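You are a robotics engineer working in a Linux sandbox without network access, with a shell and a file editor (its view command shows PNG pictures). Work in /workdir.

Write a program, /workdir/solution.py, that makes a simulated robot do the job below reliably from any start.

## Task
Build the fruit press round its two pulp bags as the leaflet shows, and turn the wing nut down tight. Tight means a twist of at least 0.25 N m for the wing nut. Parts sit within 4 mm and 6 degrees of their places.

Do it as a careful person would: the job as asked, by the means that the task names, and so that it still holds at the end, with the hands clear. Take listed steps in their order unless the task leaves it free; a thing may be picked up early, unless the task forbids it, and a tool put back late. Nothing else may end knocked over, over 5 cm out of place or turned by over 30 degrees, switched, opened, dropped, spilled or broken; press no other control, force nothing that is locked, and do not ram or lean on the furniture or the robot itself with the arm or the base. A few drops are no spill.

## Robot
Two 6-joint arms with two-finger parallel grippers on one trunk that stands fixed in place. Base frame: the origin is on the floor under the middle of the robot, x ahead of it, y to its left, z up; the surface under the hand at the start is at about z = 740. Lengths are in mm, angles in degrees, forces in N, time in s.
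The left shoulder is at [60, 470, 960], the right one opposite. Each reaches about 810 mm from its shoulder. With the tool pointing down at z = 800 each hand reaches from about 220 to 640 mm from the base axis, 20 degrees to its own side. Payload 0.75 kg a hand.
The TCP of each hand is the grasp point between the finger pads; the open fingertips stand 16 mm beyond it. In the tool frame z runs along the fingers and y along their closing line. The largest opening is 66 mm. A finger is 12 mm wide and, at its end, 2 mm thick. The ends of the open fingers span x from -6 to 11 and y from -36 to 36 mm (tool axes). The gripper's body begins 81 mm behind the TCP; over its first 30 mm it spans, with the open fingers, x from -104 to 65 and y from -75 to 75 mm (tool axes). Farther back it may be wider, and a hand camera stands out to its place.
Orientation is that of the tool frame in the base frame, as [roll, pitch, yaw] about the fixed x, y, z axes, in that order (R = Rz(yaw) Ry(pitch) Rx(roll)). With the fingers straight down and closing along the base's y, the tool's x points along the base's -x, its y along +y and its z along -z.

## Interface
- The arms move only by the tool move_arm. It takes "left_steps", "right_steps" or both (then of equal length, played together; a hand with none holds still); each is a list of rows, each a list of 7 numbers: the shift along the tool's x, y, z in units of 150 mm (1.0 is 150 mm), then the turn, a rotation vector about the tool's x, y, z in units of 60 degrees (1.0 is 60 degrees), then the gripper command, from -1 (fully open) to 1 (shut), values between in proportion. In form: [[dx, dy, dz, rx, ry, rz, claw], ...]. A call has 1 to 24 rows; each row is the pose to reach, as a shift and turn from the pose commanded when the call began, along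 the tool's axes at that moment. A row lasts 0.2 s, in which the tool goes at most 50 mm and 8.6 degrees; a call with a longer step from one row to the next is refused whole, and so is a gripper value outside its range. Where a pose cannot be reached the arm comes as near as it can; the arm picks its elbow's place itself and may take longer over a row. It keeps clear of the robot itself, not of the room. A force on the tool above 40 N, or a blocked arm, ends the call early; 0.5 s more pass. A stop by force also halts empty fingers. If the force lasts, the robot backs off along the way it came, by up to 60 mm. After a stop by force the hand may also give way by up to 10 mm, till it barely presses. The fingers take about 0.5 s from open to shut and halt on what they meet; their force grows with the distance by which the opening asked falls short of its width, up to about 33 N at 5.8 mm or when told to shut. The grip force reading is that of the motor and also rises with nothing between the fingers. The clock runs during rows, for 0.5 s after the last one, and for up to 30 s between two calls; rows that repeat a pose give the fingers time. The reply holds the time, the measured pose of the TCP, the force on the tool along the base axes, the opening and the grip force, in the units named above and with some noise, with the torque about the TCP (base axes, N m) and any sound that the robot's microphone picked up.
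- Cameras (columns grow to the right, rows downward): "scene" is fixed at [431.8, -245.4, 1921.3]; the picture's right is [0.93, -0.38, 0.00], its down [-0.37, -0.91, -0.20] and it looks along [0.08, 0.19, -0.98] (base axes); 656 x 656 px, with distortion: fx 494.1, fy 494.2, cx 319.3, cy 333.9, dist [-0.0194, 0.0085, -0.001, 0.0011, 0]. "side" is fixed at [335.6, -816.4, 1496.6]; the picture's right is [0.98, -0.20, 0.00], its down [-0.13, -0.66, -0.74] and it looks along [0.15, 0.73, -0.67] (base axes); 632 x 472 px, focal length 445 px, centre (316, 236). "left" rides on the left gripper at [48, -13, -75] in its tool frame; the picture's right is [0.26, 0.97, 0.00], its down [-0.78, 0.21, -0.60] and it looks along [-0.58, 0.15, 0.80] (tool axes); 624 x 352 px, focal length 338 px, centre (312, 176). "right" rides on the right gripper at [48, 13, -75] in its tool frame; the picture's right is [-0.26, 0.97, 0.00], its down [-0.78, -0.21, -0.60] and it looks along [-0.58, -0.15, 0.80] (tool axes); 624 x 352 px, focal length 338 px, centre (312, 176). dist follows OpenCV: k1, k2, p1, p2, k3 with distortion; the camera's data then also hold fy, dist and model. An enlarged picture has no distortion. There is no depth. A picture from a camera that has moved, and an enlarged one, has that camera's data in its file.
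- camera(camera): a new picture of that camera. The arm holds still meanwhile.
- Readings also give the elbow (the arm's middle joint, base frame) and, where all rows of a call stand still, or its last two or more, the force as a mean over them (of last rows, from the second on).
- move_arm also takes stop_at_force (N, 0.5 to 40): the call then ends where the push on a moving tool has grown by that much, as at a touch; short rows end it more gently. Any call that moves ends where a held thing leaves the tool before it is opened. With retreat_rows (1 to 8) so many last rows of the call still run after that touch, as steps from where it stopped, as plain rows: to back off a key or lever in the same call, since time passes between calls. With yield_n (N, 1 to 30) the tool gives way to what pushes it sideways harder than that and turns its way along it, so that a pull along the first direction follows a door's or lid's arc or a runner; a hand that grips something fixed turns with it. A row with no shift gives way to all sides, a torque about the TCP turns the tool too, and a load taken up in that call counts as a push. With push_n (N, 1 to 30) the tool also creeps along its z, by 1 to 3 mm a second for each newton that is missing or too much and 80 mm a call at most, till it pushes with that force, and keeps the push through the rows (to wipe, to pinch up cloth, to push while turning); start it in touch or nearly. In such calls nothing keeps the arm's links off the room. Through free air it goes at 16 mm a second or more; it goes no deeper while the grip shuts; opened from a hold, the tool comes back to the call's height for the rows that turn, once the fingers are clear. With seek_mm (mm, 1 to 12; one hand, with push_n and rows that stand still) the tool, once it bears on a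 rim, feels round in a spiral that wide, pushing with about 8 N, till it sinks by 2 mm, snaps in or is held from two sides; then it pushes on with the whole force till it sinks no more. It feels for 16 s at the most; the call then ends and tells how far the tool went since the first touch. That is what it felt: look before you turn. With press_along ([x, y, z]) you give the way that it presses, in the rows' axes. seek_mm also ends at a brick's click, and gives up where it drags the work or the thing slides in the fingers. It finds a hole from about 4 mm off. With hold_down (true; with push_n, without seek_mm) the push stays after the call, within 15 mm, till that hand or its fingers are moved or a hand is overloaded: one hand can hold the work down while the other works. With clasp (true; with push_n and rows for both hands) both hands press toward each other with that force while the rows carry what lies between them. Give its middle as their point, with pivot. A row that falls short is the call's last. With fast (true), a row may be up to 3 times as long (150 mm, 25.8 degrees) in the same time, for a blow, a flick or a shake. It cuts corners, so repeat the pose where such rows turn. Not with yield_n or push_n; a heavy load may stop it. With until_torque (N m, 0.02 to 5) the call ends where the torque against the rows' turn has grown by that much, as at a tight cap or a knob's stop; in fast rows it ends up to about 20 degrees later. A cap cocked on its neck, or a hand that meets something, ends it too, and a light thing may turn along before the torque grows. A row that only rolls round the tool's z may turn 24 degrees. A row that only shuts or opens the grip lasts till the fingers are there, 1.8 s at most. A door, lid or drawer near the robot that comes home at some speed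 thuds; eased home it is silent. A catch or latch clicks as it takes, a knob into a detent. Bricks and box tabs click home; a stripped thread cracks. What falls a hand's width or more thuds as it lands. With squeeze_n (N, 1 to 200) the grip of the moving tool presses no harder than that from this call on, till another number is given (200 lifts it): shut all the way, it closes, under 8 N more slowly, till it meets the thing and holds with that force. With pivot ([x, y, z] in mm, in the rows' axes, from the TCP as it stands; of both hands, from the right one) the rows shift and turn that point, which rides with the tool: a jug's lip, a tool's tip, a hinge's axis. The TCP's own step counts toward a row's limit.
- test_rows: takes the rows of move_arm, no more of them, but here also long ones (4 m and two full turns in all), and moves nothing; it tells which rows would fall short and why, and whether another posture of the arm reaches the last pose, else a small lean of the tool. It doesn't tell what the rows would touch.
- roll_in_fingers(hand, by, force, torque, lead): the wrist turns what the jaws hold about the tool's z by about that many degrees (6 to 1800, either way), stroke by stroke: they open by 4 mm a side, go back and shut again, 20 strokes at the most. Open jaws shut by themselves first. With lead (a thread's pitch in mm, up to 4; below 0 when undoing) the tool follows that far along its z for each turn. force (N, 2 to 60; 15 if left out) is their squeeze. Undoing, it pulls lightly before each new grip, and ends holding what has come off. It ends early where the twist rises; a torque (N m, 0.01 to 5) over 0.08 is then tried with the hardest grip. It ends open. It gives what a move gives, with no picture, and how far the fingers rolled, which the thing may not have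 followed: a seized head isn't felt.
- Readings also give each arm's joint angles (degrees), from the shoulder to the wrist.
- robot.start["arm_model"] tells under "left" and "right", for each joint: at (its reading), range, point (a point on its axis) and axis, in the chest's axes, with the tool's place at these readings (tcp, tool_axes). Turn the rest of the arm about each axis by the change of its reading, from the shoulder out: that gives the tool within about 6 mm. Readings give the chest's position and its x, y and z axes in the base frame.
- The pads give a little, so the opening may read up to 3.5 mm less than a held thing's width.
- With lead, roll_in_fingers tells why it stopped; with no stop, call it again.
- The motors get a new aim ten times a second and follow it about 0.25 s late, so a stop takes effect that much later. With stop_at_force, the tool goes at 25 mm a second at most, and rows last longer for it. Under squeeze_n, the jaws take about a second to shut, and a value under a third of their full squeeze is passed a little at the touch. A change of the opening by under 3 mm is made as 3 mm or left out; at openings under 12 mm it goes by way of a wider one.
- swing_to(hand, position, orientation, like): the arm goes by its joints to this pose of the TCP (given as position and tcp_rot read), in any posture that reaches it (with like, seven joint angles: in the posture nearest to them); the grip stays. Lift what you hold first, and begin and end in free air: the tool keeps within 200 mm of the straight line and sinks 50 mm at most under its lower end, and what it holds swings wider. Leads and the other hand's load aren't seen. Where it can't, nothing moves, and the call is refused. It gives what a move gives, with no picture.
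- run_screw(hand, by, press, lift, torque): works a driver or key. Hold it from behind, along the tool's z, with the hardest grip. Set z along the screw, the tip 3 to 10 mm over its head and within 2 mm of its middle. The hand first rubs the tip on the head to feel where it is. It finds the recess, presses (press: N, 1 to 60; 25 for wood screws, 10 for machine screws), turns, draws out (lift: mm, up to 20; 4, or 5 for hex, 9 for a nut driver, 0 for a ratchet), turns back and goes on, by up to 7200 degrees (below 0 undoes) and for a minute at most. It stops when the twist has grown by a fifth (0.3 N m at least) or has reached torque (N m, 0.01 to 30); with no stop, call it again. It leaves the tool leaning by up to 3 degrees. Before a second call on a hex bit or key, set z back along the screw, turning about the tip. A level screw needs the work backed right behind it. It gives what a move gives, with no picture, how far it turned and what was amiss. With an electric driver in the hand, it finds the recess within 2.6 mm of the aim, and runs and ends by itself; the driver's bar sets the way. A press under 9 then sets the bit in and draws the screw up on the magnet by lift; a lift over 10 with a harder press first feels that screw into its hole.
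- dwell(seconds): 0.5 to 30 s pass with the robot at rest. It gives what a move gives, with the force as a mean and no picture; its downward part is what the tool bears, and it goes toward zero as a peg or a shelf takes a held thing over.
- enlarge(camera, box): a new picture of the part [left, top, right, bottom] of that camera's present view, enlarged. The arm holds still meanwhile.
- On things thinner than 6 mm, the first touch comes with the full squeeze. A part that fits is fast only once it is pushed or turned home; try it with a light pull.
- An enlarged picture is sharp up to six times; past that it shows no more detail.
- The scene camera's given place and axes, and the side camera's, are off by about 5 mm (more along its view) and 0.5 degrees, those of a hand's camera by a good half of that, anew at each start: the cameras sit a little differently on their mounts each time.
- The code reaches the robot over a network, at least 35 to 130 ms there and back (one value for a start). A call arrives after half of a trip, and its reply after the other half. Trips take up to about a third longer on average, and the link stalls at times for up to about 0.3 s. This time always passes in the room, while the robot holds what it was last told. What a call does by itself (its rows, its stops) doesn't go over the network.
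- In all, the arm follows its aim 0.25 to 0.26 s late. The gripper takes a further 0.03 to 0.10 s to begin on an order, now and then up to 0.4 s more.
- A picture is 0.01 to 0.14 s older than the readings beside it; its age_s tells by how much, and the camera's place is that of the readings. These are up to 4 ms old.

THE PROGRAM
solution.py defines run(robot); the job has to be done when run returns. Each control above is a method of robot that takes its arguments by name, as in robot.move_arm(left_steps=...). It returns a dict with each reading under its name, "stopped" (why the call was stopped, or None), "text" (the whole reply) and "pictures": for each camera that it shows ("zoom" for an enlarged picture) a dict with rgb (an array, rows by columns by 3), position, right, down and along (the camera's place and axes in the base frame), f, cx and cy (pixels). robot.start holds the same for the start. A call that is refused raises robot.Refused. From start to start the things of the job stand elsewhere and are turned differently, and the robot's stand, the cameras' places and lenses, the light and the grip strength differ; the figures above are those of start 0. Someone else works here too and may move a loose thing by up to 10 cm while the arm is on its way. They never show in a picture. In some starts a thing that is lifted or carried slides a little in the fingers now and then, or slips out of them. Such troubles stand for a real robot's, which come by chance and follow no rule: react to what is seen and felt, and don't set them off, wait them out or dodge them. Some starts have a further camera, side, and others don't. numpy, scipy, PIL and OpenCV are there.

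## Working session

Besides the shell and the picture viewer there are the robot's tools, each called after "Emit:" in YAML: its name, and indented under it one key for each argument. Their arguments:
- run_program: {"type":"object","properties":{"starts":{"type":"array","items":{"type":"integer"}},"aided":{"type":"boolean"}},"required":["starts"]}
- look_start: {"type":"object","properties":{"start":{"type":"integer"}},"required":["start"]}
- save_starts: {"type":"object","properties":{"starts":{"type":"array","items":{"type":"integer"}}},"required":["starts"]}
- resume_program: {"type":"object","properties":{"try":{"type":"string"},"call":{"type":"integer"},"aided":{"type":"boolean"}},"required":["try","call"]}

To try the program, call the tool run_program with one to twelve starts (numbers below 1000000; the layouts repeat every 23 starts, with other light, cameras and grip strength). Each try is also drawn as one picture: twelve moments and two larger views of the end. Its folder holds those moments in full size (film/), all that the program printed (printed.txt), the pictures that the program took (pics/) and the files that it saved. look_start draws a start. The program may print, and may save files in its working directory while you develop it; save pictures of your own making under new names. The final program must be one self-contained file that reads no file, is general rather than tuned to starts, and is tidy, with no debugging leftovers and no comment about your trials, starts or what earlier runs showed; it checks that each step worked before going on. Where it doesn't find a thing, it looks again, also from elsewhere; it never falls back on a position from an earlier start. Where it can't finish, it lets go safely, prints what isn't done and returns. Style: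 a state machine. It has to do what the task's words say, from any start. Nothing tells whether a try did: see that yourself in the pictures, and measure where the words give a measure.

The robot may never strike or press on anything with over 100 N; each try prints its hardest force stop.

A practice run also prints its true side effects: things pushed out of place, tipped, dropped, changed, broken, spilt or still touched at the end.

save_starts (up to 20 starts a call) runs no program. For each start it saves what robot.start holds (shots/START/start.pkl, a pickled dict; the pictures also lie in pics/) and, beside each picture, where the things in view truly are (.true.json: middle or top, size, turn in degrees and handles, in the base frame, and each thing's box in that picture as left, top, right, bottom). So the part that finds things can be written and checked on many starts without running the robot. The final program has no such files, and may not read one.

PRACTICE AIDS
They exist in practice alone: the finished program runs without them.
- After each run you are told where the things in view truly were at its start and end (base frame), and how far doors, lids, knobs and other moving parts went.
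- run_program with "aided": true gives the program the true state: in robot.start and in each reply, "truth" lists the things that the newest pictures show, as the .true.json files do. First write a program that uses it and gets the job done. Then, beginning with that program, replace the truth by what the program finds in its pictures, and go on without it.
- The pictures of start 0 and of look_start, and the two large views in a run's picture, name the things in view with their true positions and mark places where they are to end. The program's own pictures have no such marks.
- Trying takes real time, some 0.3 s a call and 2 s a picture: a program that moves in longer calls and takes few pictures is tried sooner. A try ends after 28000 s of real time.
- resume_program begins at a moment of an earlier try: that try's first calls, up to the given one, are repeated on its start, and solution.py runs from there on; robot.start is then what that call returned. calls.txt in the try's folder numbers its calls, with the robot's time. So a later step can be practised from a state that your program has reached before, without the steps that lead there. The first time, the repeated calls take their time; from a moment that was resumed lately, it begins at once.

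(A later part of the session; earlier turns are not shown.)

```bash
cd /workdir && cat src/50_planner.py src/55_leaflet.py
```

```text
# ---------------------------------------------------------------- planning moves

STAND_OFF, LET_GO, PASSING, FIRM = 5.0, 2.5, 5.0, -4.9
LIFT = np.array([0, -1.0, 0, 0, 0, 0])
AROUND = heading(np.arange(0, 360, 18))


def comfort(q):
    """Zero for an easy posture, less near a straight elbow or wrist or a joint's end, -inf for none."""
    elbow, wrist = q[..., 2], np.abs(q[..., 4])
    spare = np.minimum(q - LOWEST, HIGHEST - q).min(-1)
    strain = np.maximum(45 - elbow, 0) / 7 + np.maximum(30 - wrist, 0) / 5 + np.maximum(15 - spare, 0) / 5
    return np.where((spare > 5) & (wrist > 12), -strain, -np.inf)


def postures(arm, tools):
    """The joint angles along short tool paths (path, stop) in both wrist postures, and each path's comfort."""
    q = arm.calibration.joints(tools)
    return q, np.where((np.abs(np.diff(q, axis=1)) > 50).any((1, 3)), -np.inf, comfort(q).min(1))


def hand_room(tools, openings, obstacles, most=5.0):
    """How far a gripper is from the obstacles; its fingertips may brush the ground."""
    points = hand_points(tools, openings)
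    ground = GROUND.gap(points, HAND_BALLS[:, 3], most).min(-1)
    return np.minimum(obstacles.gap(points, HAND_BALLS[:, 3], most).min(-1), 4 + 2 * ground)


def appraise(arm, tools, openings, obstacles):
    """A score for each short tool path (path, stop), with the joint angles at its first stop."""
    q, ease = postures(arm, tools)
    ease = ease - 0.002 * np.abs(np.nan_to_num(q[:, 0] - arm.q)).max(-1)
    openings, room = np.broadcast_to(openings, tools.shape[:2]), np.where(np.isfinite(ease).any(1), 5.0, 0.0)
    for stop in range(tools.shape[1]):
        live = room > 0
        room[live] = np.minimum(room[live], hand_room(tools[live, stop], openings[live, stop], obstacles))
    return np.where(room > 0, ease.max(1) + room, -np.inf), q[np.arange(len(q)), 0, ease.argmax(1)]


def ranked(scores, most):
    """The indices of the best finite scores."""
    order = np.argsort(-scores)[:most]
    return order[np.isfinite(scores[order])]


class Way:
    """A way out of a tight spot: two shifts from it, and the joint angles at the spot and after each shift."""

    def __init__(self, shifts, q, score):
        self.shifts, self.q, self.score = shifts, q, score

    def outward(self, tool):
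        return shift(self.shifts) @ tool


def way_out(arm, tool, q, opening, obstacles, liked, load=None):
    """The roomiest Way from a tool pose, in one of the liked directions if they are free; None if there is none."""
    posture, obstacles = int(q[4] < 0), obstacles + GROUND
    points, radii = hand_points(tool, opening), HAND_BALLS[:, 3]
    if load:
        points = np.vstack([points, apply(tool @ load.pose, load.kind.dots)])
        radii = np.append(radii, np.zeros(len(load.kind.dots)))
    sunk = np.minimum(obstacles.gap(points, radii, 0), 0)
    first_choice = [[35 * way, 70 * way] for way in unit(liked)]
    others = [[50 * way, 115 * way] for way in unit([*liked, *(AROUND[::2] + 3 * Z)])]
    others += [[35 * way, 70 * way] for way in unit([*(AROUND + 0.3 * Z), *(AROUND + 1.3 * Z)])]
    others += [[far * way + 2 * Z, (far + 10) * way + 56 * Z] for far in (28, 65) for way in AROUND]
    for shifts in (np.array(first_choice), np.array(others)):
        first, last = shifts[:, :1], shifts[:, 1:]
        stops = np.hstack([first * [[0.15], [0.4], [0.7], [1]], first + (last - first) * [[0.3], [0.65], [1]]])
        angles, ease = postures(arm, shift(np.hstack([0 * first, stops])) @ tool)
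        live = np.nonzero(np.isfinite(ease[:, posture]))[0]
        for stop in (1, 3):
            live = live[(obstacles.gap(points + stops[live, stop, None], radii, 0) - sunk).min(-1) > -1]
        gaps = (obstacles.gap(points + stops[live][:, :, None], radii, 25) - sunk).min(-1)
        wanted = 1 + 0.3 * np.linalg.norm(stops[live], axis=2)
        scores = 4 * (np.minimum(gaps / wanted, 1).mean(1) - 1) + 0.3 * ease[live, posture] - 0.2 * live / len(shifts)
        for i in ranked(np.where((gaps.min(1) > -1) & (gaps[:, -1] > 12), scores, -np.inf), 1):
            return Way(shifts[live[i]], angles[live[i], [0, 4, 7], posture], scores[i])
    return None


def passable(arm, corners, obstacles):
    """Whether the arm stays clear between postures; near the ends it may be as close as it is there."""
    q = np.vstack([np.linspace(a, b, int(np.abs(b - a).max() / 3) + 2) for a, b in zip(corners, corners[1:])])
    room = arm.room(q, obstacles)
    gone = np.append(0, np.cumsum(np.abs(np.diff(q, axis=0)) @ [8, 8, 6, 2, 3, 1]))
    needed = [end - 2 + 0.08 * np.maximum(far - 150, 0) for end, far in ((room[0], gone), (room[-1], gone[-1] - gone))]
    return (room >= np.minimum(26, np.minimum(*needed))).all() and ((q > LOWEST) & (q < HIGHEST)).all()


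def clearings(arm, q, obstacles):
    """Postures near q, with more room, that the arm reaches without coming closer to anything."""
    steps = np.random.default_rng(0).normal(size=(90, 6)) * [7, 6, 9, 9, 9, 9] + 9 * LIFT
    room = arm.room(q + steps[:, None] * np.linspace(0, 1, 6)[:, None], obstacles, 60)
    return q + steps[ranked(np.where(room.min(1) > np.minimum(room[:, 0] - 2, 26), room.mean(1), -np.inf), 4)]


def route(arm, goal, obstacles):
    """Postures through which the arm can swing to the readings goal; None if none are found."""
    start, middle, random = arm.q, (arm.q + goal) / 2, np.random.default_rng(0)

    def detours():
        yield []
        yield from ([q + up * LIFT] for up in (8, 16, 28) for q in (start, goal, middle))
        yield from ([start + a * LIFT, goal + b * LIFT] for a, b in ((8, 8), (16, 16), (6, 20), (20, 6), (28, 28)))
        ends = list(itertools.product(clearings(arm, start, obstacles), clearings(arm, goal, obstacles)))
        yield from ends
        for scatter in (0, 1, 1, 1):
            yield from ([a, middle + 25 * LIFT + scatter * random.normal(size=6) * [18, 12, 18, 25, 25, 25], b] for a, b in ends)

    return next(([*vias, goal] for vias in detours() if passable(arm, [start, *vias, goal], obstacles)), None)


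def viewpoint(arm, eyes, target, worth, obstacles, upright=0.0):
    """The readings for the best place of the arm's camera to look at a target. worth rates the eyes;
    upright is the merit of a picture in which tall things show between the fingers."""
    along = unit(target - eyes)
    right = unit(np.cross(along, Z + 0.01 * X))
    cameras = pose(np.stack([right, np.cross(along, right), along], -1), eyes)
    rolls = np.arange(0, 360, 20)
    q = arm.calibration.joints(cameras[:, None] @ turn(Z, rolls) @ inv(arm.calibration.mount))
    scores = comfort(q) - 0.01 * np.abs(np.nan_to_num(q - arm.q)).max(-1) - 2 * (q[..., 2] < 36)
    scores += upright * np.abs(heading(rolls)[:, :1])
    for eye, usable in enumerate(np.isfinite(scores).any((1, 2))):
        scores[eye] += worth(eyes[eye]) if usable else 0
    best = q.reshape(-1, 6)[ranked(scores.ravel(), 400)]
    for some in np.array_split(best, 10):
        for q in some[arm.room(some, obstacles + GROUND) > 24]:
            return q
    return None


# ---------------------------------------------------------------- planning grasps

class Grasps:
    """The tool's poses in a part's frame that take hold of it: poses[twin, grasp], with widths and merits."""

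    def __init__(self, kind):
        def frame(axis, middle):
            across = unit(np.cross(axis, np.roll(axis, 1)))
            return pose(np.column_stack([across, axis, np.cross(across, axis)]), middle)

        rows = [(frame(axis, middle) @ turn(Y, lean) @ turn(Z, flip) @ shift(-PAD - shallow * Z), width, merit - shallow / 2)
                for axis, middle, width, merit in kind.pinches
                for lean in range(0, 360, kind.lean) for flip in (0, 180) for shallow in (0, 3)]
        poses, widths, merits = map(np.array, zip(*rows))
        key = np.einsum("tgij,ij->tg", kind.twins[:, None] @ poses, np.sqrt(np.arange(2, 18)).reshape(4, 4)).min(0)
        keep = np.isin(np.arange(len(key)), np.unique(key.round(4), return_index=True)[1])
        keep &= kind.solids.gap(hand_points(poses, widths + 2 * STAND_OFF), HAND_BALLS[:, 3], 1).min(1) > 0
        keep &= kind.solids.distance(hand_points(poses, widths), 1).min(1) > -1.5
        self.poses, self.widths, self.merits = kind.twins[:, None] @ poses[keep], widths[keep], merits[keep]

    @staticmethod
    @functools.cache
    def of(kind):
        return Grasps(kind)


class Job:
    """A place for a part: any of some goals. entry: how high above it the part is still free. drops: the
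    heights above it at which the part may be let go, with their merits. play: how far off it may be aimed."""

    def __init__(self, kind, goals, entry, drops, play):
        self.kind, self.goals, self.entry, self.drops, self.play = kind, goals.reshape(-1, 4, 4), entry, drops, play

    def at(self, T):
        return Job(self.kind, T @ self.goals, self.entry, self.drops, self.play)

    @property
    def poised(self):
        return self.entry + 4

    def appraise(self, arm, tools, widths, drop, obstacles):
        """Scores and joint angles for the tool poses that hold the part at a goal, letting go at the height drop."""
        heights = [drop, self.poised, (drop + self.poised) / 2][:2 + (self.poised - drop > 40)]
        openings = np.reshape(widths, (-1, 1)) + 2 * LET_GO * (np.arange(len(heights)) == 0)
        return appraise(arm, shift(np.outer(heights, Z)) @ tools[:, None], openings, obstacles)

    def values(self, arm, obstacles):
        """How good each of the kind's grasps is for this job."""
        grasps = Grasps.of(self.kind)
        tools = (self.goals[:, None, None] @ grasps.poses).reshape(-1, 4, 4)
        widths, values = np.resize(grasps.widths, len(tools)), np.full(len(tools), -np.inf)
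        for drop, merit in self.drops:
            left = (values < merit + 3) & (np.resize(grasps.merits, len(tools)) > FIRM)
            values[left] = np.maximum(values[left], self.appraise(arm, tools[left], widths[left], drop, obstacles)[0] + merit)
        return values.reshape(-1, len(grasps.widths)).max(0) + grasps.merits


class Taking:
    """How an arm takes a part: the tool in the part's frame as it comes (approach) and once the jaws have
    squared the part (grasp), the opening before and the width after, and the way in."""

    def __init__(self, arm, part, approach, grasp, opening, width, q, score):
        self.arm, self.part, self.approach, self.grasp = arm, part, approach, grasp
        self.opening, self.width, self.q, self.score = opening, width, q, score
        self.way = None

    @property
    def tool(self):
        return self.part.pose @ self.approach

    def find_way(self, obstacles):
        self.way = way_out(self.arm, self.tool, self.q, self.opening, obstacles + self.part.solids, backward(self.tool))
        return self.way is not None and max(self.arm.sight(tool, self.opening, self.part, obstacles)
                                            for tool in self.way.outward(self.tool)) >= 10


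class Putting:
    """How an arm sets a part down: the goal, the height of letting go, and the ways in and out."""

    def __init__(self, goal, drop, way_in, way_back, score):
        self.goal, self.drop, self.way_in, self.way_back, self.score = goal, drop, way_in, way_back, score


def backward(tool):
    """The directions in which open fingers best come and go; the first keeps the work in the camera's view."""
    return [0.35 * tool[:3, 0] - tool[:3, 2], -tool[:3, 2], Z]


def plan_putting(arm, load, width, job, obstacles):
    """The best Putting for a load as it is held; None if there is none."""
    goals, options = (job.goals[:, None] @ load.kind.twins).reshape(-1, 4, 4), []
    for drop, merit in job.drops:
        scores, q = job.appraise(arm, goals @ inv(load.pose), width, drop, obstacles)
        options += [(scores[i] + merit, goals[i], drop, q[i]) for i in ranked(scores, 3)]
    for score, goal, drop, q in sorted(options, key=lambda option: -option[0])[:5]:
        low, high = shift([drop * Z, job.poised * Z]) @ goal @ inv(load.pose)
        way_in = way_out(arm, high, q, width, obstacles, [Z], load)
        way_back = way_in and way_out(arm, low, q, width + 2 * LET_GO, obstacles + load.kind.solids.at(goal), backward(low))
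        if way_back:
            return Putting(goal, drop, way_in, way_back, score + way_in.score)
    return None


def laying(arm, kind, obstacles):
    """A Job that lays a part on any free spot of the mat."""
    spots = np.array(list(itertools.product(range(-170, 70, 45), SIDE[arm.hand] * np.arange(150, 400, 45), [0])))
    goals = (shift(spots)[:, None] @ turn(Z, np.arange(0, 360, 30)) @ kind.rests[0]).reshape(-1, 4, 4)
    points = apply(goals, kind.outline)
    room = np.where(GROUND.distance(points * [1, 1, 0] + (MAT - 1) * Z, 1).max(1) < 0, obstacles.distance(points).min(1), 0)
    return Job(kind, goals[np.argsort(-room)[:max(12, min(120, (room > 25).sum()))]], 8, [(0, 0), (4, -2)], 3.0)


def plan_passing(giver, load, width, taker, values, obstacles):
    """Where a giver holds its load for the taker (readings), and the taker's Taking; None if there is no way."""
    grasps = Grasps.of(load.kind)
    twin, index = np.nonzero(np.broadcast_to(values > values.max() - 6, grasps.poses.shape[:2]))
    tools, openings = load.pose @ grasps.poses[twin, index], grasps.widths[index] + 2 * STAND_OFF
    hand, room = finger_solids(width + 2 * STAND_OFF) + HAND_SOLID, np.full(len(tools), 8.0)
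    for back, away in ((0, 0), (25, 0), (0, 25), (60, 0), (0, 60)):
        live = room > 2
        points = hand_points(shift(away * Z) @ tools[live] @ shift(-back * Z), openings[live])
        room[live] = np.minimum(room[live], hand.gap(points, HAND_BALLS[:, 3], 8).min(1))
    worth = np.where(room > 2, values[index] + 0.6 * room - 2 * tools[:, 2, 2], -np.inf)

    spots = apply(giver.calibration.base, np.array(list(itertools.product((330, 380), (-70, 0, 70), (920, 1000)))))
    turns = (turn(Z, -SIDE[giver.hand] * np.arange(-20, 141, 20))[:, None, None]
             @ turn(Y, np.arange(60, 181, 20))[:, None] @ turn(Z, np.arange(0, 360, 30))).reshape(-1, 4, 4)
    holds = shift(np.resize(spots, (len(turns) + 1, 3))[np.random.default_rng(0).permutation(len(turns))]) @ turns
    holds = holds @ shift(-load.middle)
    q_giver, ease = postures(giver, holds[:, None] @ shift([0 * Z, -60 * Z]))
    ease = ease - 0.006 * np.abs(np.nan_to_num(q_giver[:, 0] - giver.q)).max(-1)
    good = ranked(ease.max(1), len(holds))
    good = good[(hand_room(holds[good], width, obstacles, 25) > 24)
                & (obstacles.distance(apply(holds[good] @ load.pose, load.kind.outline), 30).min(1) > 25)]
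    holds, q_giver, ease = holds[good], q_giver[good, 0, ease[good].argmax(1)], ease[good].max(1)

    for i in ranked(worth, 40)[::4]:
        scores, q_taker = appraise(taker, holds[:, None] @ tools[i] @ shift([0 * Z, -60 * Z]), openings[i], obstacles.grown(15))
        scores = scores + ease - 0.002 * holds[:, 2, 3]
        for k in ranked(scores, 3):
            grasp = grasps.poses[twin[i], index[i]]
            taking = Taking(taker, Part(load.kind, holds[k] @ load.pose), grasp, grasp, openings[i],
                            grasps.widths[index[i]], q_taker[k], values[index[i]])
            if taking.find_way(obstacles + giver.solids(q_giver[k], width)):
                return q_giver[k], taking
    return None


def pinned(part, obstacles):
    """Whether something lies on a part or stands over it."""
    points = apply(part.pose, part.kind.dots)
    sunk = np.minimum(obstacles.distance(points, 0), 0)
    return (obstacles.distance(points + 9 * Z, 0) - sunk).min() < -2


def pick_options(arm, part, obstacles, yaw, lean, stand_off):
    """For each grasp of a part, the best way to come at it: score, tool pose, twin, opening and joint angles.

    The hand comes turned about the vertical by yaw, and leaning toward its shoulder by lean.
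    """
    grasps, skew = Grasps.of(part.kind), np.hypot(yaw, lean)
    tools = part.pose @ grasps.poses
    if skew:
        outward = part.middle - arm.shoulder
        pinches = tools @ shift(PAD)
        pinches[..., :3, :3] = rot(lean * unit(np.cross(outward, Z))) @ rot(yaw * Z) @ pinches[..., :3, :3]
        tools, obstacles = pinches @ shift(-PAD), obstacles + part.solids
    openings = np.minimum(grasps.widths + 2 * stand_off + 0.5 * skew, FULL_OPENING)
    scores, q = appraise(arm, tools.reshape(-1, 1, 4, 4) @ shift([0 * Z, -25 * Z]),
                         np.tile(openings, len(tools))[:, None], obstacles)
    best = scores.reshape(tools.shape[:2]).argmax(0), np.arange(len(openings))
    return (scores.reshape(tools.shape[:2])[best] - 0.12 * abs(yaw) - 0.2 * lean, tools[best], grasps.poses[best],
            openings, q.reshape(tools.shape[:2] + (6,))[best])


SQUARE = [(0, 0, STAND_OFF)]
ASKEW = [(0, 0, 3)] + [(yaw, lean, 3) for yaw in (0, -13, 13, -26, 26) for lean in (0, 12, 24) if yaw or lean]


def likeness(tools, others):
    """How many of the other tool poses are much like each of the tools."""
    return sum((np.linalg.norm(tools[:, :3, 3] - T[:3, 3], axis=1) < 20) & (np.abs(tools[:, :3, 1] @ T[:3, 1]) > 0.9)
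               & (tools[:, :3, 2] @ T[:3, 2] > 0.95) for T in others)


def plan_picking(arms, parts, job, values, surroundings, styles, failures):
    """The best Taking of one of the parts that lets the job be done, if need be by way of the other hand.

    values[arm] rates the grasps for the job; surroundings(part) gives the obstacles without that part;
    failures are tool poses that did not work. Parts beside the press go first, while they can be got at.
    """
    grasps, options = Grasps.of(job.kind), []
    for part, (arm, other), style in itertools.product(parts, (arms, arms[::-1]), styles):
        if np.linalg.norm(part.middle - arm.shoulder) > 830:
            continue
        obstacles = surroundings(part)
        scores, tools, squared, openings, q = pick_options(arm, part, obstacles, *style)
        beside = np.hypot(*part.middle[:2]) < 200 and part.middle[0] > -60
        scores = scores + 8 * min(part.quality, 0.7) - 10 * pinned(part, obstacles) - 4 * likeness(tools, failures) + 6 * beside
        for taker, total in ((None, scores + values[arm]), (other, scores + grasps.merits + values[other].max() - PASSING)):
            options += [(Taking(arm, part, inv(part.pose) @ tools[i], squared[i], openings[i], grasps.widths[i], q[i],
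                                total[i]), taker) for i in ranked(total, 18)[::3]]
    for taking, taker in sorted(options, key=lambda option: -option[0].score)[:30]:
        arm, obstacles, load = taking.arm, surroundings(taking.part), Part(job.kind, inv(taking.grasp))
        if (taking.find_way(obstacles)
                and way_out(arm, taking.tool, taking.q, taking.width, obstacles, [Z], Part(job.kind, inv(taking.approach)))
                and (plan_passing(arm, load, taking.width, taker, values[taker], obstacles) if taker
                     else plan_putting(arm, load, taking.width, job, obstacles))):
            taking.passed = taker is not None
            return taking
    return None


# ---------------------------------------------------------------- the leaflet

def about_spindle(angle, radius, height):
    return turn(Z, angle) @ shift((radius, 0, height))


LEAFLET = [
    Job(SLEEVE, about_spindle(0, 0, 858), 164, [(3, 0), (25, -1.5), (50, -4)], 0.8),
    *(Job(STAVE, about_spindle(angle, 58.3, 852), 27, [(2, 0), (12, -1), (16, -3)], 0.7)
      for angle in (18, -18, 54, -54, 90, -90, 126, -126, 162, -162)),
    Job(HOOP, about_spindle(0, 0, 907), 15, [(0, 0), (4, -1), (8, -2)], 0.8),
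    *(Job(BAG, about_spindle(angle, 31.2, 861), 99, [(28, 0), (36, -1), (48, -3)], 1.0) for angle in (0, 180)),
    *(Job(BOARD, about_spindle(angle, 30.2, 915), 13, [(1, 0), (4, -1), (7, -2.5)], 0.8) for angle in (90, -90)),
    *(Job(BLOCK, about_spindle(angle, 21.5, 938), 3, [(0, 0)], 0.8) for angle in (0, 180)),
    Job(PLATE, about_spindle(0, 0, 956), 32, [(0, 0), (5, -1)], 0.8),
    Job(NUT, about_spindle(np.arange(0, 180, 30), 0, 987.2), 8, [(2, 0)], 0.6),
]
```

```bash
cd /workdir && cat src/60_cell.py src/70_skills.py src/75_nut.py src/80_machine.py
```

```text
# ---------------------------------------------------------------- the bench as the robot knows it

# Where the left camera looks at the bench from, and at what (base frame); the right one mirrors it.
LOOKOUTS = np.array([
    [(400, 170, 1090), (540, 20, 800)], [(500, 270, 1050), (540, 50, 790)], [(300, 120, 1030), (470, 40, 780)],
    [(400, 290, 1050), (370, 100, 755)], [(330, 260, 1050), (400, 420, 755)], [(470, 330, 1050), (610, 450, 755)],
    [(540, 400, 1030), (630, 220, 755)]], float)
UNKNOWN = Solids.box((-300, 400), (-620, 620), (TABLE, 890))


class Cell:
    """The two arms, the scene camera, and the parts that lie loose or are built in, the base first."""

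    def __init__(self, robot):
        self.robot, self.arms = robot, [Arm(robot, hand) for hand in HANDS]
        self.loose, self.built, self.stands = [], [Part(BASE, np.eye(4))], RACK_SOLID
        self.scene = self.close_up = None

    @property
    def press(self):
        return self.built[0].pose

    @property
    def cover(self):
        return RACK_SOLID + bodies(self.built)

    def other(self, arm):
        return self.arms[arm is self.arms[0]]

    def obstacles(self, but=None):
        return self.stands + bodies(part for part in self.loose + self.built if part is not but)

    # Moving

    def go(self, arm, q, extra=Solids()):
        """Swings an arm to the readings q, clear of everything; tells whether there was a way."""
        other = self.other(arm)
        extra = extra + other.solids() + (other.held.solids if other.load else Solids())
        stops = route(arm, q, self.obstacles() + GROUND + extra)
        if stops:
            arm.swing(*stops)
        return stops is not None

    def park(self, arm, extra=Solids()):
        if np.abs(arm.q - PARKED).max() > 4 and not self.go(arm, PARKED, extra):
            raise Trouble(f"the {arm.hand} arm has no way back")

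    def travel(self, arm, q, later=(), extra=Solids()):
        """Swings an arm to the readings q; parks the other if it is in the way of this or of later postures."""
        other = self.other(arm)
        if arm.room(np.array([q, *later]), other.solids()).min() < 25 or not self.go(arm, q, extra):
            self.park(other, extra)
            if not self.go(arm, q, extra):
                raise Trouble(f"the {arm.hand} arm finds no way to its work")

    # Looking

    def zoom(self, point, half, cover=Solids()):
        """An enlarged view from the scene camera that reaches half mm to each side of a point."""
        whole = self.robot.start["pictures"]["scene"]
        local = apply(inv(self.scene), point[None])[0] / [1, 1, whole["f"]]
        half, size = half / local[2], np.array(whole["rgb"].shape[1::-1])
        middle = np.clip(local[:2] / local[2] + (whole["cx"], whole["cy"]), half, size - half)
        picture = self.robot.enlarge(camera="scene", box=[*map(float, middle - half), *map(float, middle + half)])
        view = View.of(picture["pictures"]["zoom"], self.scene, cover)
        view.doubt = spread([0.6, 0.6, 1.5, 0.03, 0.03, 0.1])
        return view

    def find_press(self):
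        """Clears the view and sets up the world frame."""
        for arm in self.arms:
            arm.swing(PARKED)
        height, width = self.robot.start["pictures"]["scene"]["rgb"].shape[:2]
        picture = self.robot.enlarge(camera="scene", box=[0, 0, width, height])["pictures"]["zoom"]
        base = find_kit(picture)
        self.scene, self.stands = base @ camera_pose(picture), RACK_SOLID + TRUNK.at(base)
        for arm in self.arms:
            arm.calibration.base = base

    def overhead(self):
        tiles = [self.zoom(np.array([x, y, MAT]), 205) for y in (-420, -140, 140, 420) for x in (-130, 120)]
        top = View.overhead(tiles, (-300, 290), (-640, 640))
        before, top.doubt = top.T, spread([12, 12, 8, 0.5, 0.5, 0.6])
        if not locate_camera(top, self.built):
            raise Trouble("the scene camera does not show the press clearly")
        self.scene = top.T @ inv(before) @ self.scene
        return top

    def press_zoom(self, cover):
        """An enlarged view of the press. The first places that view for good; later ones follow the press
        if it has been pushed."""
        view = self.zoom(890 * Z, 140, cover)
        if not self.close_up:
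            locate_camera(view, self.built)
            self.close_up = view.T, view.doubt
        view.T, view.doubt = self.close_up[0], np.zeros((6, 6))
        for sigma, coarse in ((1.5, (3, 2)), (18, (16, 10, 6, 3, 2))):
            fit = Fit(BASE.edges, self.press, [view], self.press, spread([sigma, sigma, 0.01, 0.01, 0.01, sigma / 2]),
                      bodies(self.built[1:]), BASE.core).solve(coarse, count=240, keep=2)
            if fit.count < 40 or fit.quality > 0.7:
                break
        if fit.count >= 40 and fit.quality > 0.7 and np.linalg.norm(fit.d) > 0.7:
            push = fit.pose @ inv(self.press)
            for part in self.built:
                part.pose = push @ part.pose
        view.doubt = self.close_up[1]
        return view

    def look_round(self, arm, offset):
        """Views of the arm's half of the bench; each calibrates the arm further."""
        views, missed = [], []
        near = np.array(list(itertools.product((0, -35, -70), (0, 35, -35), (0, -30))), float)
        for eye, target in apply(arm.calibration.base, (LOOKOUTS + [offset, 0 * offset]) * [1, SIDE[arm.hand], 1]):
            q = viewpoint(arm, eye + near, target, lambda place: -np.linalg.norm(place - eye) / 25, self.obstacles() + UNKNOWN)
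            if q is not None and self.go(arm, q, UNKNOWN):
                arm.glide(arm.calibration.tool(q) @ shift(4 * Z))
                views.append(arm.picture())
                missed += [views[-1]] * (not arm.calibrate(views[-1], self.built))
        self.park(arm, UNKNOWN)
        for view in missed:
            arm.calibrate(view, self.built)
        if len(arm.calibration.sightings) < 3:
            raise Trouble(f"the {arm.hand} camera does not show the press clearly")
        return views

    def survey(self, offset):
        """Finds all the loose parts anew; offset shifts the places that the hands look from."""
        for arm in self.arms:
            self.park(arm)
        if self.close_up:
            self.press_zoom(Solids())
        top = self.overhead()
        if not self.close_up:
            self.press_zoom(Solids())
        views = [view for arm in self.arms for view in self.look_round(arm, offset)]
        finder = Finder(top, views, self.built)
        self.loose = [part for kind in KINDS
                      for part in finder.find(kind, kind.count - sum(part.kind is kind for part in self.built))]

    def watch(self, arm, points, cover, keep_off):
        """Brings an arm's camera to where it sees most of some points, well clear of keep_off."""
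        target, elevations = points.mean(0), np.radians([25, 40, 55, 70])
        ways = (AROUND[:, None] * np.cos(elevations)[:, None] + np.outer(np.sin(elevations), Z)).reshape(-1, 3)

        def worth(eye):
            return (12 * (1 - cover.hide(points, eye).mean()) - np.linalg.norm(eye - target) / 40
                    - 4 * abs(unit(eye - target)[2] - 0.7))

        q = viewpoint(arm, target + np.vstack([200 * ways, 260 * ways, 330 * ways]), target, worth,
                      self.obstacles() + keep_off, 1.5)
        if q is not None:
            arm.set_jaws(FULL_OPENING)
            if self.go(arm, q):
                arm.glide(arm.calibration.tool(q) @ shift(3 * Z))

    def press_views(self, load=Solids()):
        """Views of the press from all cameras that face it, placed by the fixed things in them."""
        views = [self.press_zoom(Solids.union(arm.solids() for arm in self.arms).grown(2) + load)]
        views[0].cover = Solids.union(arm.solids() for arm in self.arms).grown(2)
        for arm in self.arms:
            camera = arm.tool @ arm.calibration.mount
            if angle_between(camera[:3, 2], 900 * Z - camera[:3, 3]) < 75 and arm.q[1] > PARKED[1] + 5:
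                views.append(arm.picture(self.other(arm).solids()))
                arm.calibrate(views[-1], self.built, load)
        return views

    def measure(self, part, views, frame, sigmas, wide, cover):
        """The part as the views show it. Beforehand it is known to within sigmas along a frame's axes;
        if it does not show there, it is sought within wide."""
        def fit(scatter, coarse, count):
            return Fit(part.kind.edges, part.pose, views, frame, spread(scatter), cover, part.kind.core).solve(coarse, count=count)

        best = fit(sigmas, (4, 3, 2), 240)
        if best.quality < 0.66 and best.count > 8:
            far = fit(wide, (10, 6, 4, 3, 2), 960)
            best = far if far.quality > best.quality + 0.06 else best
        return Part(part.kind, best.pose, best.quality)


# ---------------------------------------------------------------- handling parts

CLEAR_FIT = 0.5
# How far off a part may be at first and at worst: on the bench, in the other hand, in the jaws, in the press.
ON_BENCH = (2.5, 2.5, 2, 2.5, 2.5, 3), (10, 10, 4, 6, 6, 12)
OFFERED = (2, 2, 2, 2.5, 2.5, 2.5), (6, 6, 6, 10, 10, 10)
IN_JAWS = (2.5, 1.5, 2.5, 3, 4, 3), (7, 3, 7, 9, 18, 9)
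JUST_SEEN = (1.5, 1.5, 1.5, 1.5, 2, 1.5), (5, 3, 5, 5, 15, 5)
IN_PLACE = (2, 2, 2, 2, 2, 3), (7, 7, 14, 10, 10, 10)


def check_hold(arm):
    """Makes sure that the jaws stand as wide as the part that they should hold."""
    if not -7 < arm.opening - arm.width < 9:
        kind = arm.load.kind
        arm.hold(None)
        raise Trouble(f"the {kind.name} is not in the {arm.hand} hand")


def take(cell, taking, sigmas, cover):
    """From the outer end of its way in, an arm closes in on the part, looking as it goes, and grips it."""
    arm, part, views = taking.arm, taking.part, []
    guess, obstacles = Part(part.kind, part.pose), cell.obstacles(part)
    for offset in taking.way.shifts[::-1]:
        arm.glide(shift(offset) @ taking.tool)
        views.append(arm.picture(cover))
        views[-1].doubt = Calibration.SCATTER
        seen = cell.measure(guess, views, shift(guess.middle), *sigmas, obstacles)
        if seen.quality > CLEAR_FIT:
            part.pose = seen.pose
    if seen.quality < CLEAR_FIT:
        raise Trouble(f"the {part.kind.name} is not where it was")
    if (obstacles + cover).gap(hand_points(taking.tool, taking.opening), HAND_BALLS[:, 3], 0).min() < -4:
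        raise Trouble(f"the {part.kind.name} lies otherwise than it seemed")
    arm.glide(taking.tool, pace=10)
    arm.settle(taking.tool, PAD, 1.5, 2)
    grasp = inv(part.pose) @ arm.tool
    arm.set_jaws(0)
    arm.width = taking.width
    arm.hold(Part(part.kind, inv(grasp)))
    check_hold(arm)


def look_in_hand(cell, arm, grasp, cover=Solids()):
    """Finds how the load sits in the jaws, which may have squared it to a grasp."""
    view = arm.picture(cover)
    view.doubt = np.zeros((6, 6))
    guesses = [arm.held, Part(arm.load.kind, arm.tool @ inv(grasp))]
    seen = max((cell.measure(guess, [view], arm.tool @ shift(PAD), *IN_JAWS, Solids()) for guess in guesses),
               key=lambda part: part.quality)
    arm.load.pose = inv(arm.tool) @ (seen if seen.quality > CLEAR_FIT else guesses[1]).pose


def back_off(cell, arm, liked, extra=Solids()):
    """Moves an arm, with its load, out of a tight spot."""
    way = way_out(arm, arm.tool, arm.q, arm.opening, cell.obstacles() + extra, liked, arm.load)
    arm.glide(*(way.outward(arm.tool) if way else [shift(50 * unit(liked[0])) @ arm.tool]))


def pick(cell, taking):
    arm = taking.arm
    arm.set_jaws(taking.opening)
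    cell.travel(arm, taking.way.q[-1], taking.way.q)
    take(cell, taking, ON_BENCH, cell.other(arm).solids())
    cell.loose.remove(taking.part)
    back_off(cell, arm, [Z])
    check_hold(arm)
    look_in_hand(cell, arm, taking.grasp)


def hand_over(cell, giver, q, taking):
    """The giver holds its load out at the readings q, and the other arm takes it."""
    taker = taking.arm
    if giver.room(q, taker.solids()) < 25:
        cell.park(taker)
    cell.travel(giver, q)
    giver.glide(giver.calibration.tool(q))
    check_hold(giver)
    taking.part.pose = giver.held.pose
    taker.set_jaws(taking.opening)
    if not cell.go(taker, taking.way.q[-1]):
        raise Trouble(f"the {taker.hand} arm finds no way to the other hand")
    try:
        take(cell, taking, OFFERED, giver.solids())
    finally:
        giver.load.pose = inv(giver.tool) @ taking.part.pose
    giver.hold(None)
    giver.set_jaws(giver.width + 2 * STAND_OFF)
    back_off(cell, giver, backward(giver.tool)[1:], taker.solids() + taker.held.solids)
    check_hold(taker)
    taker.glide(taker.tool)
    look_in_hand(cell, taker, taking.grasp, giver.solids())


def measure_load(cell, arm, sigmas):
    """Finds the load next to the press, so that the arm's readings tell where it is."""
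    check_hold(arm)
    views = cell.press_views(arm.held.solids)
    seen = cell.measure(arm.held, views, arm.tool @ shift(PAD), *sigmas, cell.cover)
    if seen.quality < CLEAR_FIT:
        raise Trouble(f"the {seen.kind.name} does not show clearly in the hand")
    arm.load.pose = inv(arm.tool) @ seen.pose


def let_go(arm, putting):
    arm.hold(None)
    arm.set_jaws(arm.width + 2 * LET_GO)
    arm.glide(*putting.way_back.outward(arm.tool))


def put(cell, arm, job, putting):
    """Sets the load into its place, trying again where it catches, and lets it go; gives the part in its place."""
    kind, other, place = job.kind, cell.other(arm), inv(cell.press) @ putting.goal
    foot = -np.ptp(apply(place, kind.corners)[:, 2]) / 2 * place[2, :3]

    def tool_at(height, offset=0.0):
        return shift(height * Z + offset) @ cell.press @ place @ inv(arm.load.pose)

    def load_point(point):
        return apply(arm.load.pose, point[None])[0]

    sweep = [*putting.way_in.q, *putting.way_back.q]
    poised = Part(kind, shift(job.poised * Z) @ putting.goal)
    cell.travel(arm, putting.way_in.q[-1], sweep)
    edges = poised.edges.points
    cell.watch(other, edges[np.argsort(edges[:, 2])[:2 * len(edges) // 3]][::2],
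               cell.cover + arm.solids(arm.joints(tool_at(job.poised), sweep[0])),
               Solids.union(arm.solids(q) for q in sweep) + poised.solids + arm.held.solids)
    arm.glide(tool_at(job.poised + 4, putting.way_in.shifts[1]))
    planned = arm.load.pose
    measure_load(cell, arm, IN_JAWS)
    if np.linalg.norm(twist(inv(planned) @ arm.load.pose)) > 10:
        raise Trouble(f"the {kind.name} has moved in the hand")
    arm.glide(tool_at(job.poised + 4, putting.way_in.shifts[0]), tool_at(job.poised + 4))
    first = max(job.entry - 12, putting.drop)
    for attempt in range(6):
        measure_load(cell, arm, JUST_SEEN)
        dither = 0.4 * attempt * heading(137 * attempt)
        arm.glide(tool_at(job.poised, dither))
        arm.settle(tool_at(job.poised, dither), load_point(foot), job.play)
        heights = np.linspace(first, putting.drop, 1 + int(np.ceil((first - putting.drop) / 45)))
        if all(arm.lower(tool_at(height, dither), load_point(foot)) for height in heights):
            measure_load(cell, arm, JUST_SEEN)
            miss = arm.miss(tool_at(putting.drop), load_point(foot))
            if miss[2] < 4 and np.hypot(*miss[:2]) < 4:
                let_go(arm, putting)
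                return Part(kind, cell.press @ place)
        arm.glide(tool_at(job.poised + 4), free=False)
    raise Trouble(f"the {kind.name} does not go into its place")


def lay_down(cell, arm):
    """Lays the load on a free spot of the bench."""
    job = laying(arm, arm.load.kind, cell.obstacles())
    putting = plan_putting(arm, arm.load, arm.width, job, cell.obstacles())
    if not putting:
        raise Trouble(f"the {job.kind.name} cannot be laid down as it is held")
    tool = putting.goal @ inv(arm.load.pose)
    cell.travel(arm, putting.way_in.q[-1], putting.way_in.q)
    poised = shift(job.poised * Z) @ tool
    arm.glide(*putting.way_in.outward(poised)[::-1], poised)
    arm.lower(shift(putting.drop * Z) @ tool, PAD)
    cell.loose.append(Part(job.kind, shift(putting.goal[2, 3] * Z - arm.held.middle[2] * Z) @ arm.held.pose))
    let_go(arm, putting)


def inspect(cell, part):
    """The part as it sits at or near its place in the press."""
    place = inv(cell.press) @ part.pose
    views = cell.press_views(part.solids)
    part.pose = cell.press @ place
    return cell.measure(part, views, shift(part.middle), *IN_PLACE, cell.cover)


# ---------------------------------------------------------------- turning the wing nut

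CRANK_RADIUS, CRANK_HEIGHT, FINGERTIP = 36.0, 11.5, np.array([5.5, 0, 12])


def look_at_nut(cell, turned):
    """Measures the nut, which should have gone clockwise by an angle; gives the angle that it went."""
    nut = cell.built[-1]
    before = inv(cell.press) @ nut.pose
    nut.pose = nut.pose @ turn(Z, -turned)
    views = cell.press_views()
    seen = cell.measure(nut, views, shift(nut.middle), (0.7, 0.7, 1.2, 0.5, 0.5, 8), (1, 1, 2, 0.5, 0.5, 45),
                        bodies(cell.built[:-1]))
    if seen.quality < CLEAR_FIT:
        raise Trouble("the nut does not show clearly")
    nut.pose = seen.pose
    went = azimuth(before[:, 0]) - azimuth((inv(cell.press) @ nut.pose)[:, 0])
    return turned + (went - turned + 90) % 180 - 90


def inward(azimuths, pitch, flip):
    """Tool orientations that point at the spindle from some azimuths, pitched down."""
    return turn(Z, azimuths) @ turn(Y, -90 - pitch) @ turn(Z, flip)


def crank_path(arm, nut, pitch, flip, swing):
    """Tool poses by which the shut fingers push a wing from the arm's side of the spindle to the far side,
    swinging round with it by up to an angle; gives them with the angle that the nut turns."""
    home, end = azimuth(arm.shoulder - nut.middle), -110 - 0.8 * swing
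    wing = (azimuth(nut.pose[:, 0]) - home - end - 25) % 180 + end + 25
    angles = np.append(np.linspace(wing + 38, end, 12), end + 18)
    tips = nut.middle + CRANK_RADIUS * heading(home + angles) + CRANK_HEIGHT * Z
    tools = shift(tips) @ inward(home + np.interp(angles, (end, end + 205), (-swing, 30)), pitch, flip) @ shift(-FINGERTIP)
    return np.array([shift(38 * Z) @ tools[0], *tools, shift(38 * Z) @ tools[-1]]), wing - end + 15


def plan_cranking(cell):
    """The arm and style for cranking, with the readings at the start."""
    styles = list(itertools.product((0, 10, 20, 30), (0, 180), (50, 35, 20)))
    options, middle = [], cell.built[-1].middle - 14 * Z
    for arm in cell.arms:
        nuts = [Part(NUT, shift(middle) @ turn(Z, azimuth(arm.shoulder - middle) + 90 - 0.8 * swing)) for *_, swing in styles]
        scores, q = appraise(arm, np.array([crank_path(arm, nut, *style)[0] for nut, style in zip(nuts, styles)]), 0.0,
                             cell.obstacles(cell.built[-1]))
        options += [(scores[i] + styles[i][2] / 15, arm, styles[i], q[i]) for i in ranked(scores, 6)]
    if not options:
        raise Trouble("no hand can crank the nut")
    return max(options, key=lambda option: option[0])[1:]


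def thread_left(cell):
    """The gap between the nut and the plate."""
    plate, nut = cell.built[-2:]
    return nut.middle[2] - 13 - plate.middle[2] - 6


def crank_nut(cell, gap, strokes):
    """Spins the nut down with a fingertip, half a turn a stroke, till only a gap is left."""
    arm, style, q = plan_cranking(cell)
    nut = cell.built[-1]
    sweep = [q]
    for tool in crank_path(arm, nut, *style)[0][::2]:
        sweep.append(arm.joints(tool, sweep[-1]))
    arm.set_jaws(0)
    cell.travel(arm, sweep[1], sweep)
    cell.watch(cell.other(arm), nut.edges.points[::3], bodies(cell.built[:-1]) + arm.solids(sweep[-1]),
               Solids.union(arm.solids(q) for q in sweep))
    look_at_nut(cell, 0)
    for _ in range(strokes):
        if thread_left(cell) < gap:
            break
        path, angle = crank_path(arm, nut, *style)
        arm.glide(path[0], pace=25, spin=7)
        arm.glide(*path[1:], spin=7, free=False)
        if look_at_nut(cell, angle) < angle - 45:
            break


def plan_twisting(cell, most):
    """The best arm and tool poses to grip the nut's hub and twist it by up to an angle, with the way in."""
    nut, options = cell.built[-1], []
    styles = list(itertools.product((0, 180), (0, 12, -12), (0, 10, 20, 35, 50), (0, 180), (0, 4)))
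    grasps = np.array([shift(height * Z) @ inward(side + askew, pitch, flip) @ shift(-PAD)
                       for side, askew, pitch, flip, height in styles])
    for arm, angle in itertools.product(cell.arms, np.geomspace(most, 12, 8)):
        tools = nut.pose @ turn(Z, np.linspace(0, -angle, 7)) @ grasps[:, None]
        scores, q = appraise(arm, tools, 44.0, cell.obstacles(nut))
        scores -= 0.1 * np.abs(styles)[:, 1]
        options += [(scores[i] + angle / 8, arm, tools[i], q[i], angle) for i in ranked(scores, 2)]
    for _, arm, tools, q, angle in sorted(options, key=lambda option: -option[0]):
        way = way_out(arm, tools[0], q, 44.0, cell.obstacles(), [Z])
        if way:
            return arm, inv(nut.pose) @ tools[0], way, angle
    raise Trouble("no hand can grip the nut")


def twist_nut(cell, most, torque):
    """Grips the nut's hub and twists it, by up to an angle or till the torque has grown so much.
    Gives the angle that the nut went and whether the torque ended the twist."""
    arm, grasp, way, angle = plan_twisting(cell, most)
    nut, other = cell.built[-1], cell.other(arm)
    arm.set_jaws(44)
    sweep = [arm.joints(nut.pose @ turn(Z, -part * angle) @ grasp, way.q[0]) for part in (0, 0.5, 1)]
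    cell.travel(arm, way.q[-1], sweep)
    cell.watch(other, nut.edges.points[::3], bodies(cell.built[:-1]) + arm.solids(sweep[0]),
               Solids.union(arm.solids(q) for q in [*sweep, *way.q]))
    arm.glide(shift(way.shifts[0]) @ nut.pose @ grasp)
    look_at_nut(cell, 0)
    start = shift(nut.middle) @ turn(Z, azimuth(nut.pose[:, 0]))
    arm.glide(start @ grasp, pace=10)
    arm.settle(start @ grasp, PAD, 1.2)
    arm.set_jaws(0)
    gripped, stopped = arm.tool, False
    try:
        arm.glide(*(start @ turn(Z, -np.linspace(0, angle, int(angle / 6) + 2)[1:]) @ inv(start) @ gripped), spin=2.1, free=False,
                  until_torque=torque)
    except Stopped:
        stopped = True
    turned = -twist(arm.tool @ inv(gripped))[5]
    arm.set_jaws(44)
    back_off(cell, arm, [Z])
    return look_at_nut(cell, turned), stopped


# ---------------------------------------------------------------- the state machine

class State(enum.Enum):
    (START, SURVEY, CHOOSE, PICK, CARRY, HAND_OVER, PUT, LAY_DOWN, CHECK, CRANK, TIGHTEN, RECOVER, FINISH, END) = range(14)


class Builder:
    """Works through the leaflet. Each state is a method that returns the next state."""
    PATIENCE = 8

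    def __init__(self, robot):
        self.cell, self.jobs, self.tight = Cell(robot), list(LEAFLET), False
        self.plan = self.values = self.placed = None
        self.surveys = self.passes = self.troubles = self.mishaps = 0
        self.failures = []

    @property
    def job(self):
        return self.jobs[0].at(self.cell.press)

    @property
    def holder(self):
        return next((arm for arm in self.cell.arms if arm.load), None)

    def run(self, state=State.START):
        while state is not State.END:
            try:
                state = getattr(self, state.name.lower())()
            except Trouble as trouble:
                print(f"{state.name}: {trouble}")
                self.troubles += 1
                state = State.END if state is State.FINISH else State.RECOVER if self.troubles < self.PATIENCE else State.FINISH

    def start(self):
        self.cell.find_press()
        return State.SURVEY

    def survey(self):
        self.surveys += 1
        self.cell.survey(30 * heading(137 * self.surveys) * (self.surveys > 1))
        return State.CHOOSE

    def rate_grasps(self):
        self.values = {arm: self.job.values(arm, self.cell.obstacles()) for arm in self.cell.arms}

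    def choose(self):
        cell, job = self.cell, self.job
        parts = [part for part in cell.loose if part.kind is job.kind]
        if not parts:
            raise Trouble(f"no {job.kind.name} is in view")
        self.rate_grasps()
        for styles in (SQUARE, ASKEW):
            self.plan = plan_picking(cell.arms, parts, job, self.values, cell.obstacles, styles, self.failures)
            if self.plan:
                return State.PICK
        raise Trouble(f"no {job.kind.name} can be taken")

    def pick(self):
        self.passes = self.mishaps = 0
        self.failures.append(self.plan.tool)
        pick(self.cell, self.plan)
        self.failures.pop()
        return State.CARRY

    def carry(self):
        arm, other, obstacles = self.holder, self.cell.other(self.holder), self.cell.obstacles()
        if self.mishaps >= 3:
            return State.LAY_DOWN
        self.plan = plan_putting(arm, arm.load, arm.width, self.job, obstacles)
        poor = not self.passes and self.plan and self.plan.score < self.values[other].max() - PASSING - 2
        if poor or (not self.plan and self.passes < 3):
            passing = plan_passing(arm, arm.load, arm.width, other, self.values[other], obstacles)
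            if passing:
                self.plan = passing
                return State.HAND_OVER
        return State.PUT if self.plan else State.LAY_DOWN

    def hand_over(self):
        hand_over(self.cell, self.holder, *self.plan)
        self.passes += 1
        return State.CARRY

    def put(self):
        self.placed = put(self.cell, self.holder, self.job, self.plan)
        return State.CHECK

    def lay_down(self):
        self.troubles += 1
        lay_down(self.cell, self.holder)
        return State.CHOOSE if self.troubles < self.PATIENCE else State.FINISH

    def check(self):
        part = self.placed
        seen = inspect(self.cell, part)
        if seen.quality < CLEAR_FIT:
            raise Trouble(f"the {part.kind.name} does not show in its place")
        error = twist(inv(part.pose) @ seen.pose)
        if np.linalg.norm(error[:3]) > 4 or np.linalg.norm(error[3:5 if part.kind in (SLEEVE, HOOP, NUT) else 6]) > 6:
            self.cell.loose.append(seen)
            self.troubles += 1
            print(f"the {part.kind.name} does not sit right")
            return State.CHOOSE if self.troubles < self.PATIENCE else State.FINISH
        self.cell.built.append(seen)
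        self.jobs.pop(0)
        self.troubles = 0
        return State.CHOOSE if self.jobs else State.CRANK

    def crank(self):
        return State.TIGHTEN

    def tighten(self):
        return State.FINISH

    def recover(self):
        cell = self.cell
        self.mishaps += 1
        for arm in sorted(cell.arms, key=lambda arm: arm.load is not None):
            other = cell.other(arm)
            near = other.solids() + (other.held.solids if other.load else Solids())
            if arm.room(arm.q, cell.obstacles() + GROUND + near) < 15:
                if not arm.load:
                    arm.set_jaws(max(arm.opening, min(arm.width + 2 * STAND_OFF, FULL_OPENING)))
                back_off(cell, arm, [Z] if arm.load else backward(arm.tool), near)
        if self.holder:
            check_hold(self.holder)
            return State.CARRY
        return State.START if cell.scene is None else State.SURVEY if self.jobs else State.CRANK

    def finish(self):
        if self.holder:
            lay_down(self.cell, self.holder)
        for arm in self.cell.arms:
            self.cell.park(arm)
        print("not done: " + ", ".join(job.kind.name for job in self.jobs) if self.jobs else "the press is built")
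        return State.END


def run(robot):
    Builder(robot).run()
```

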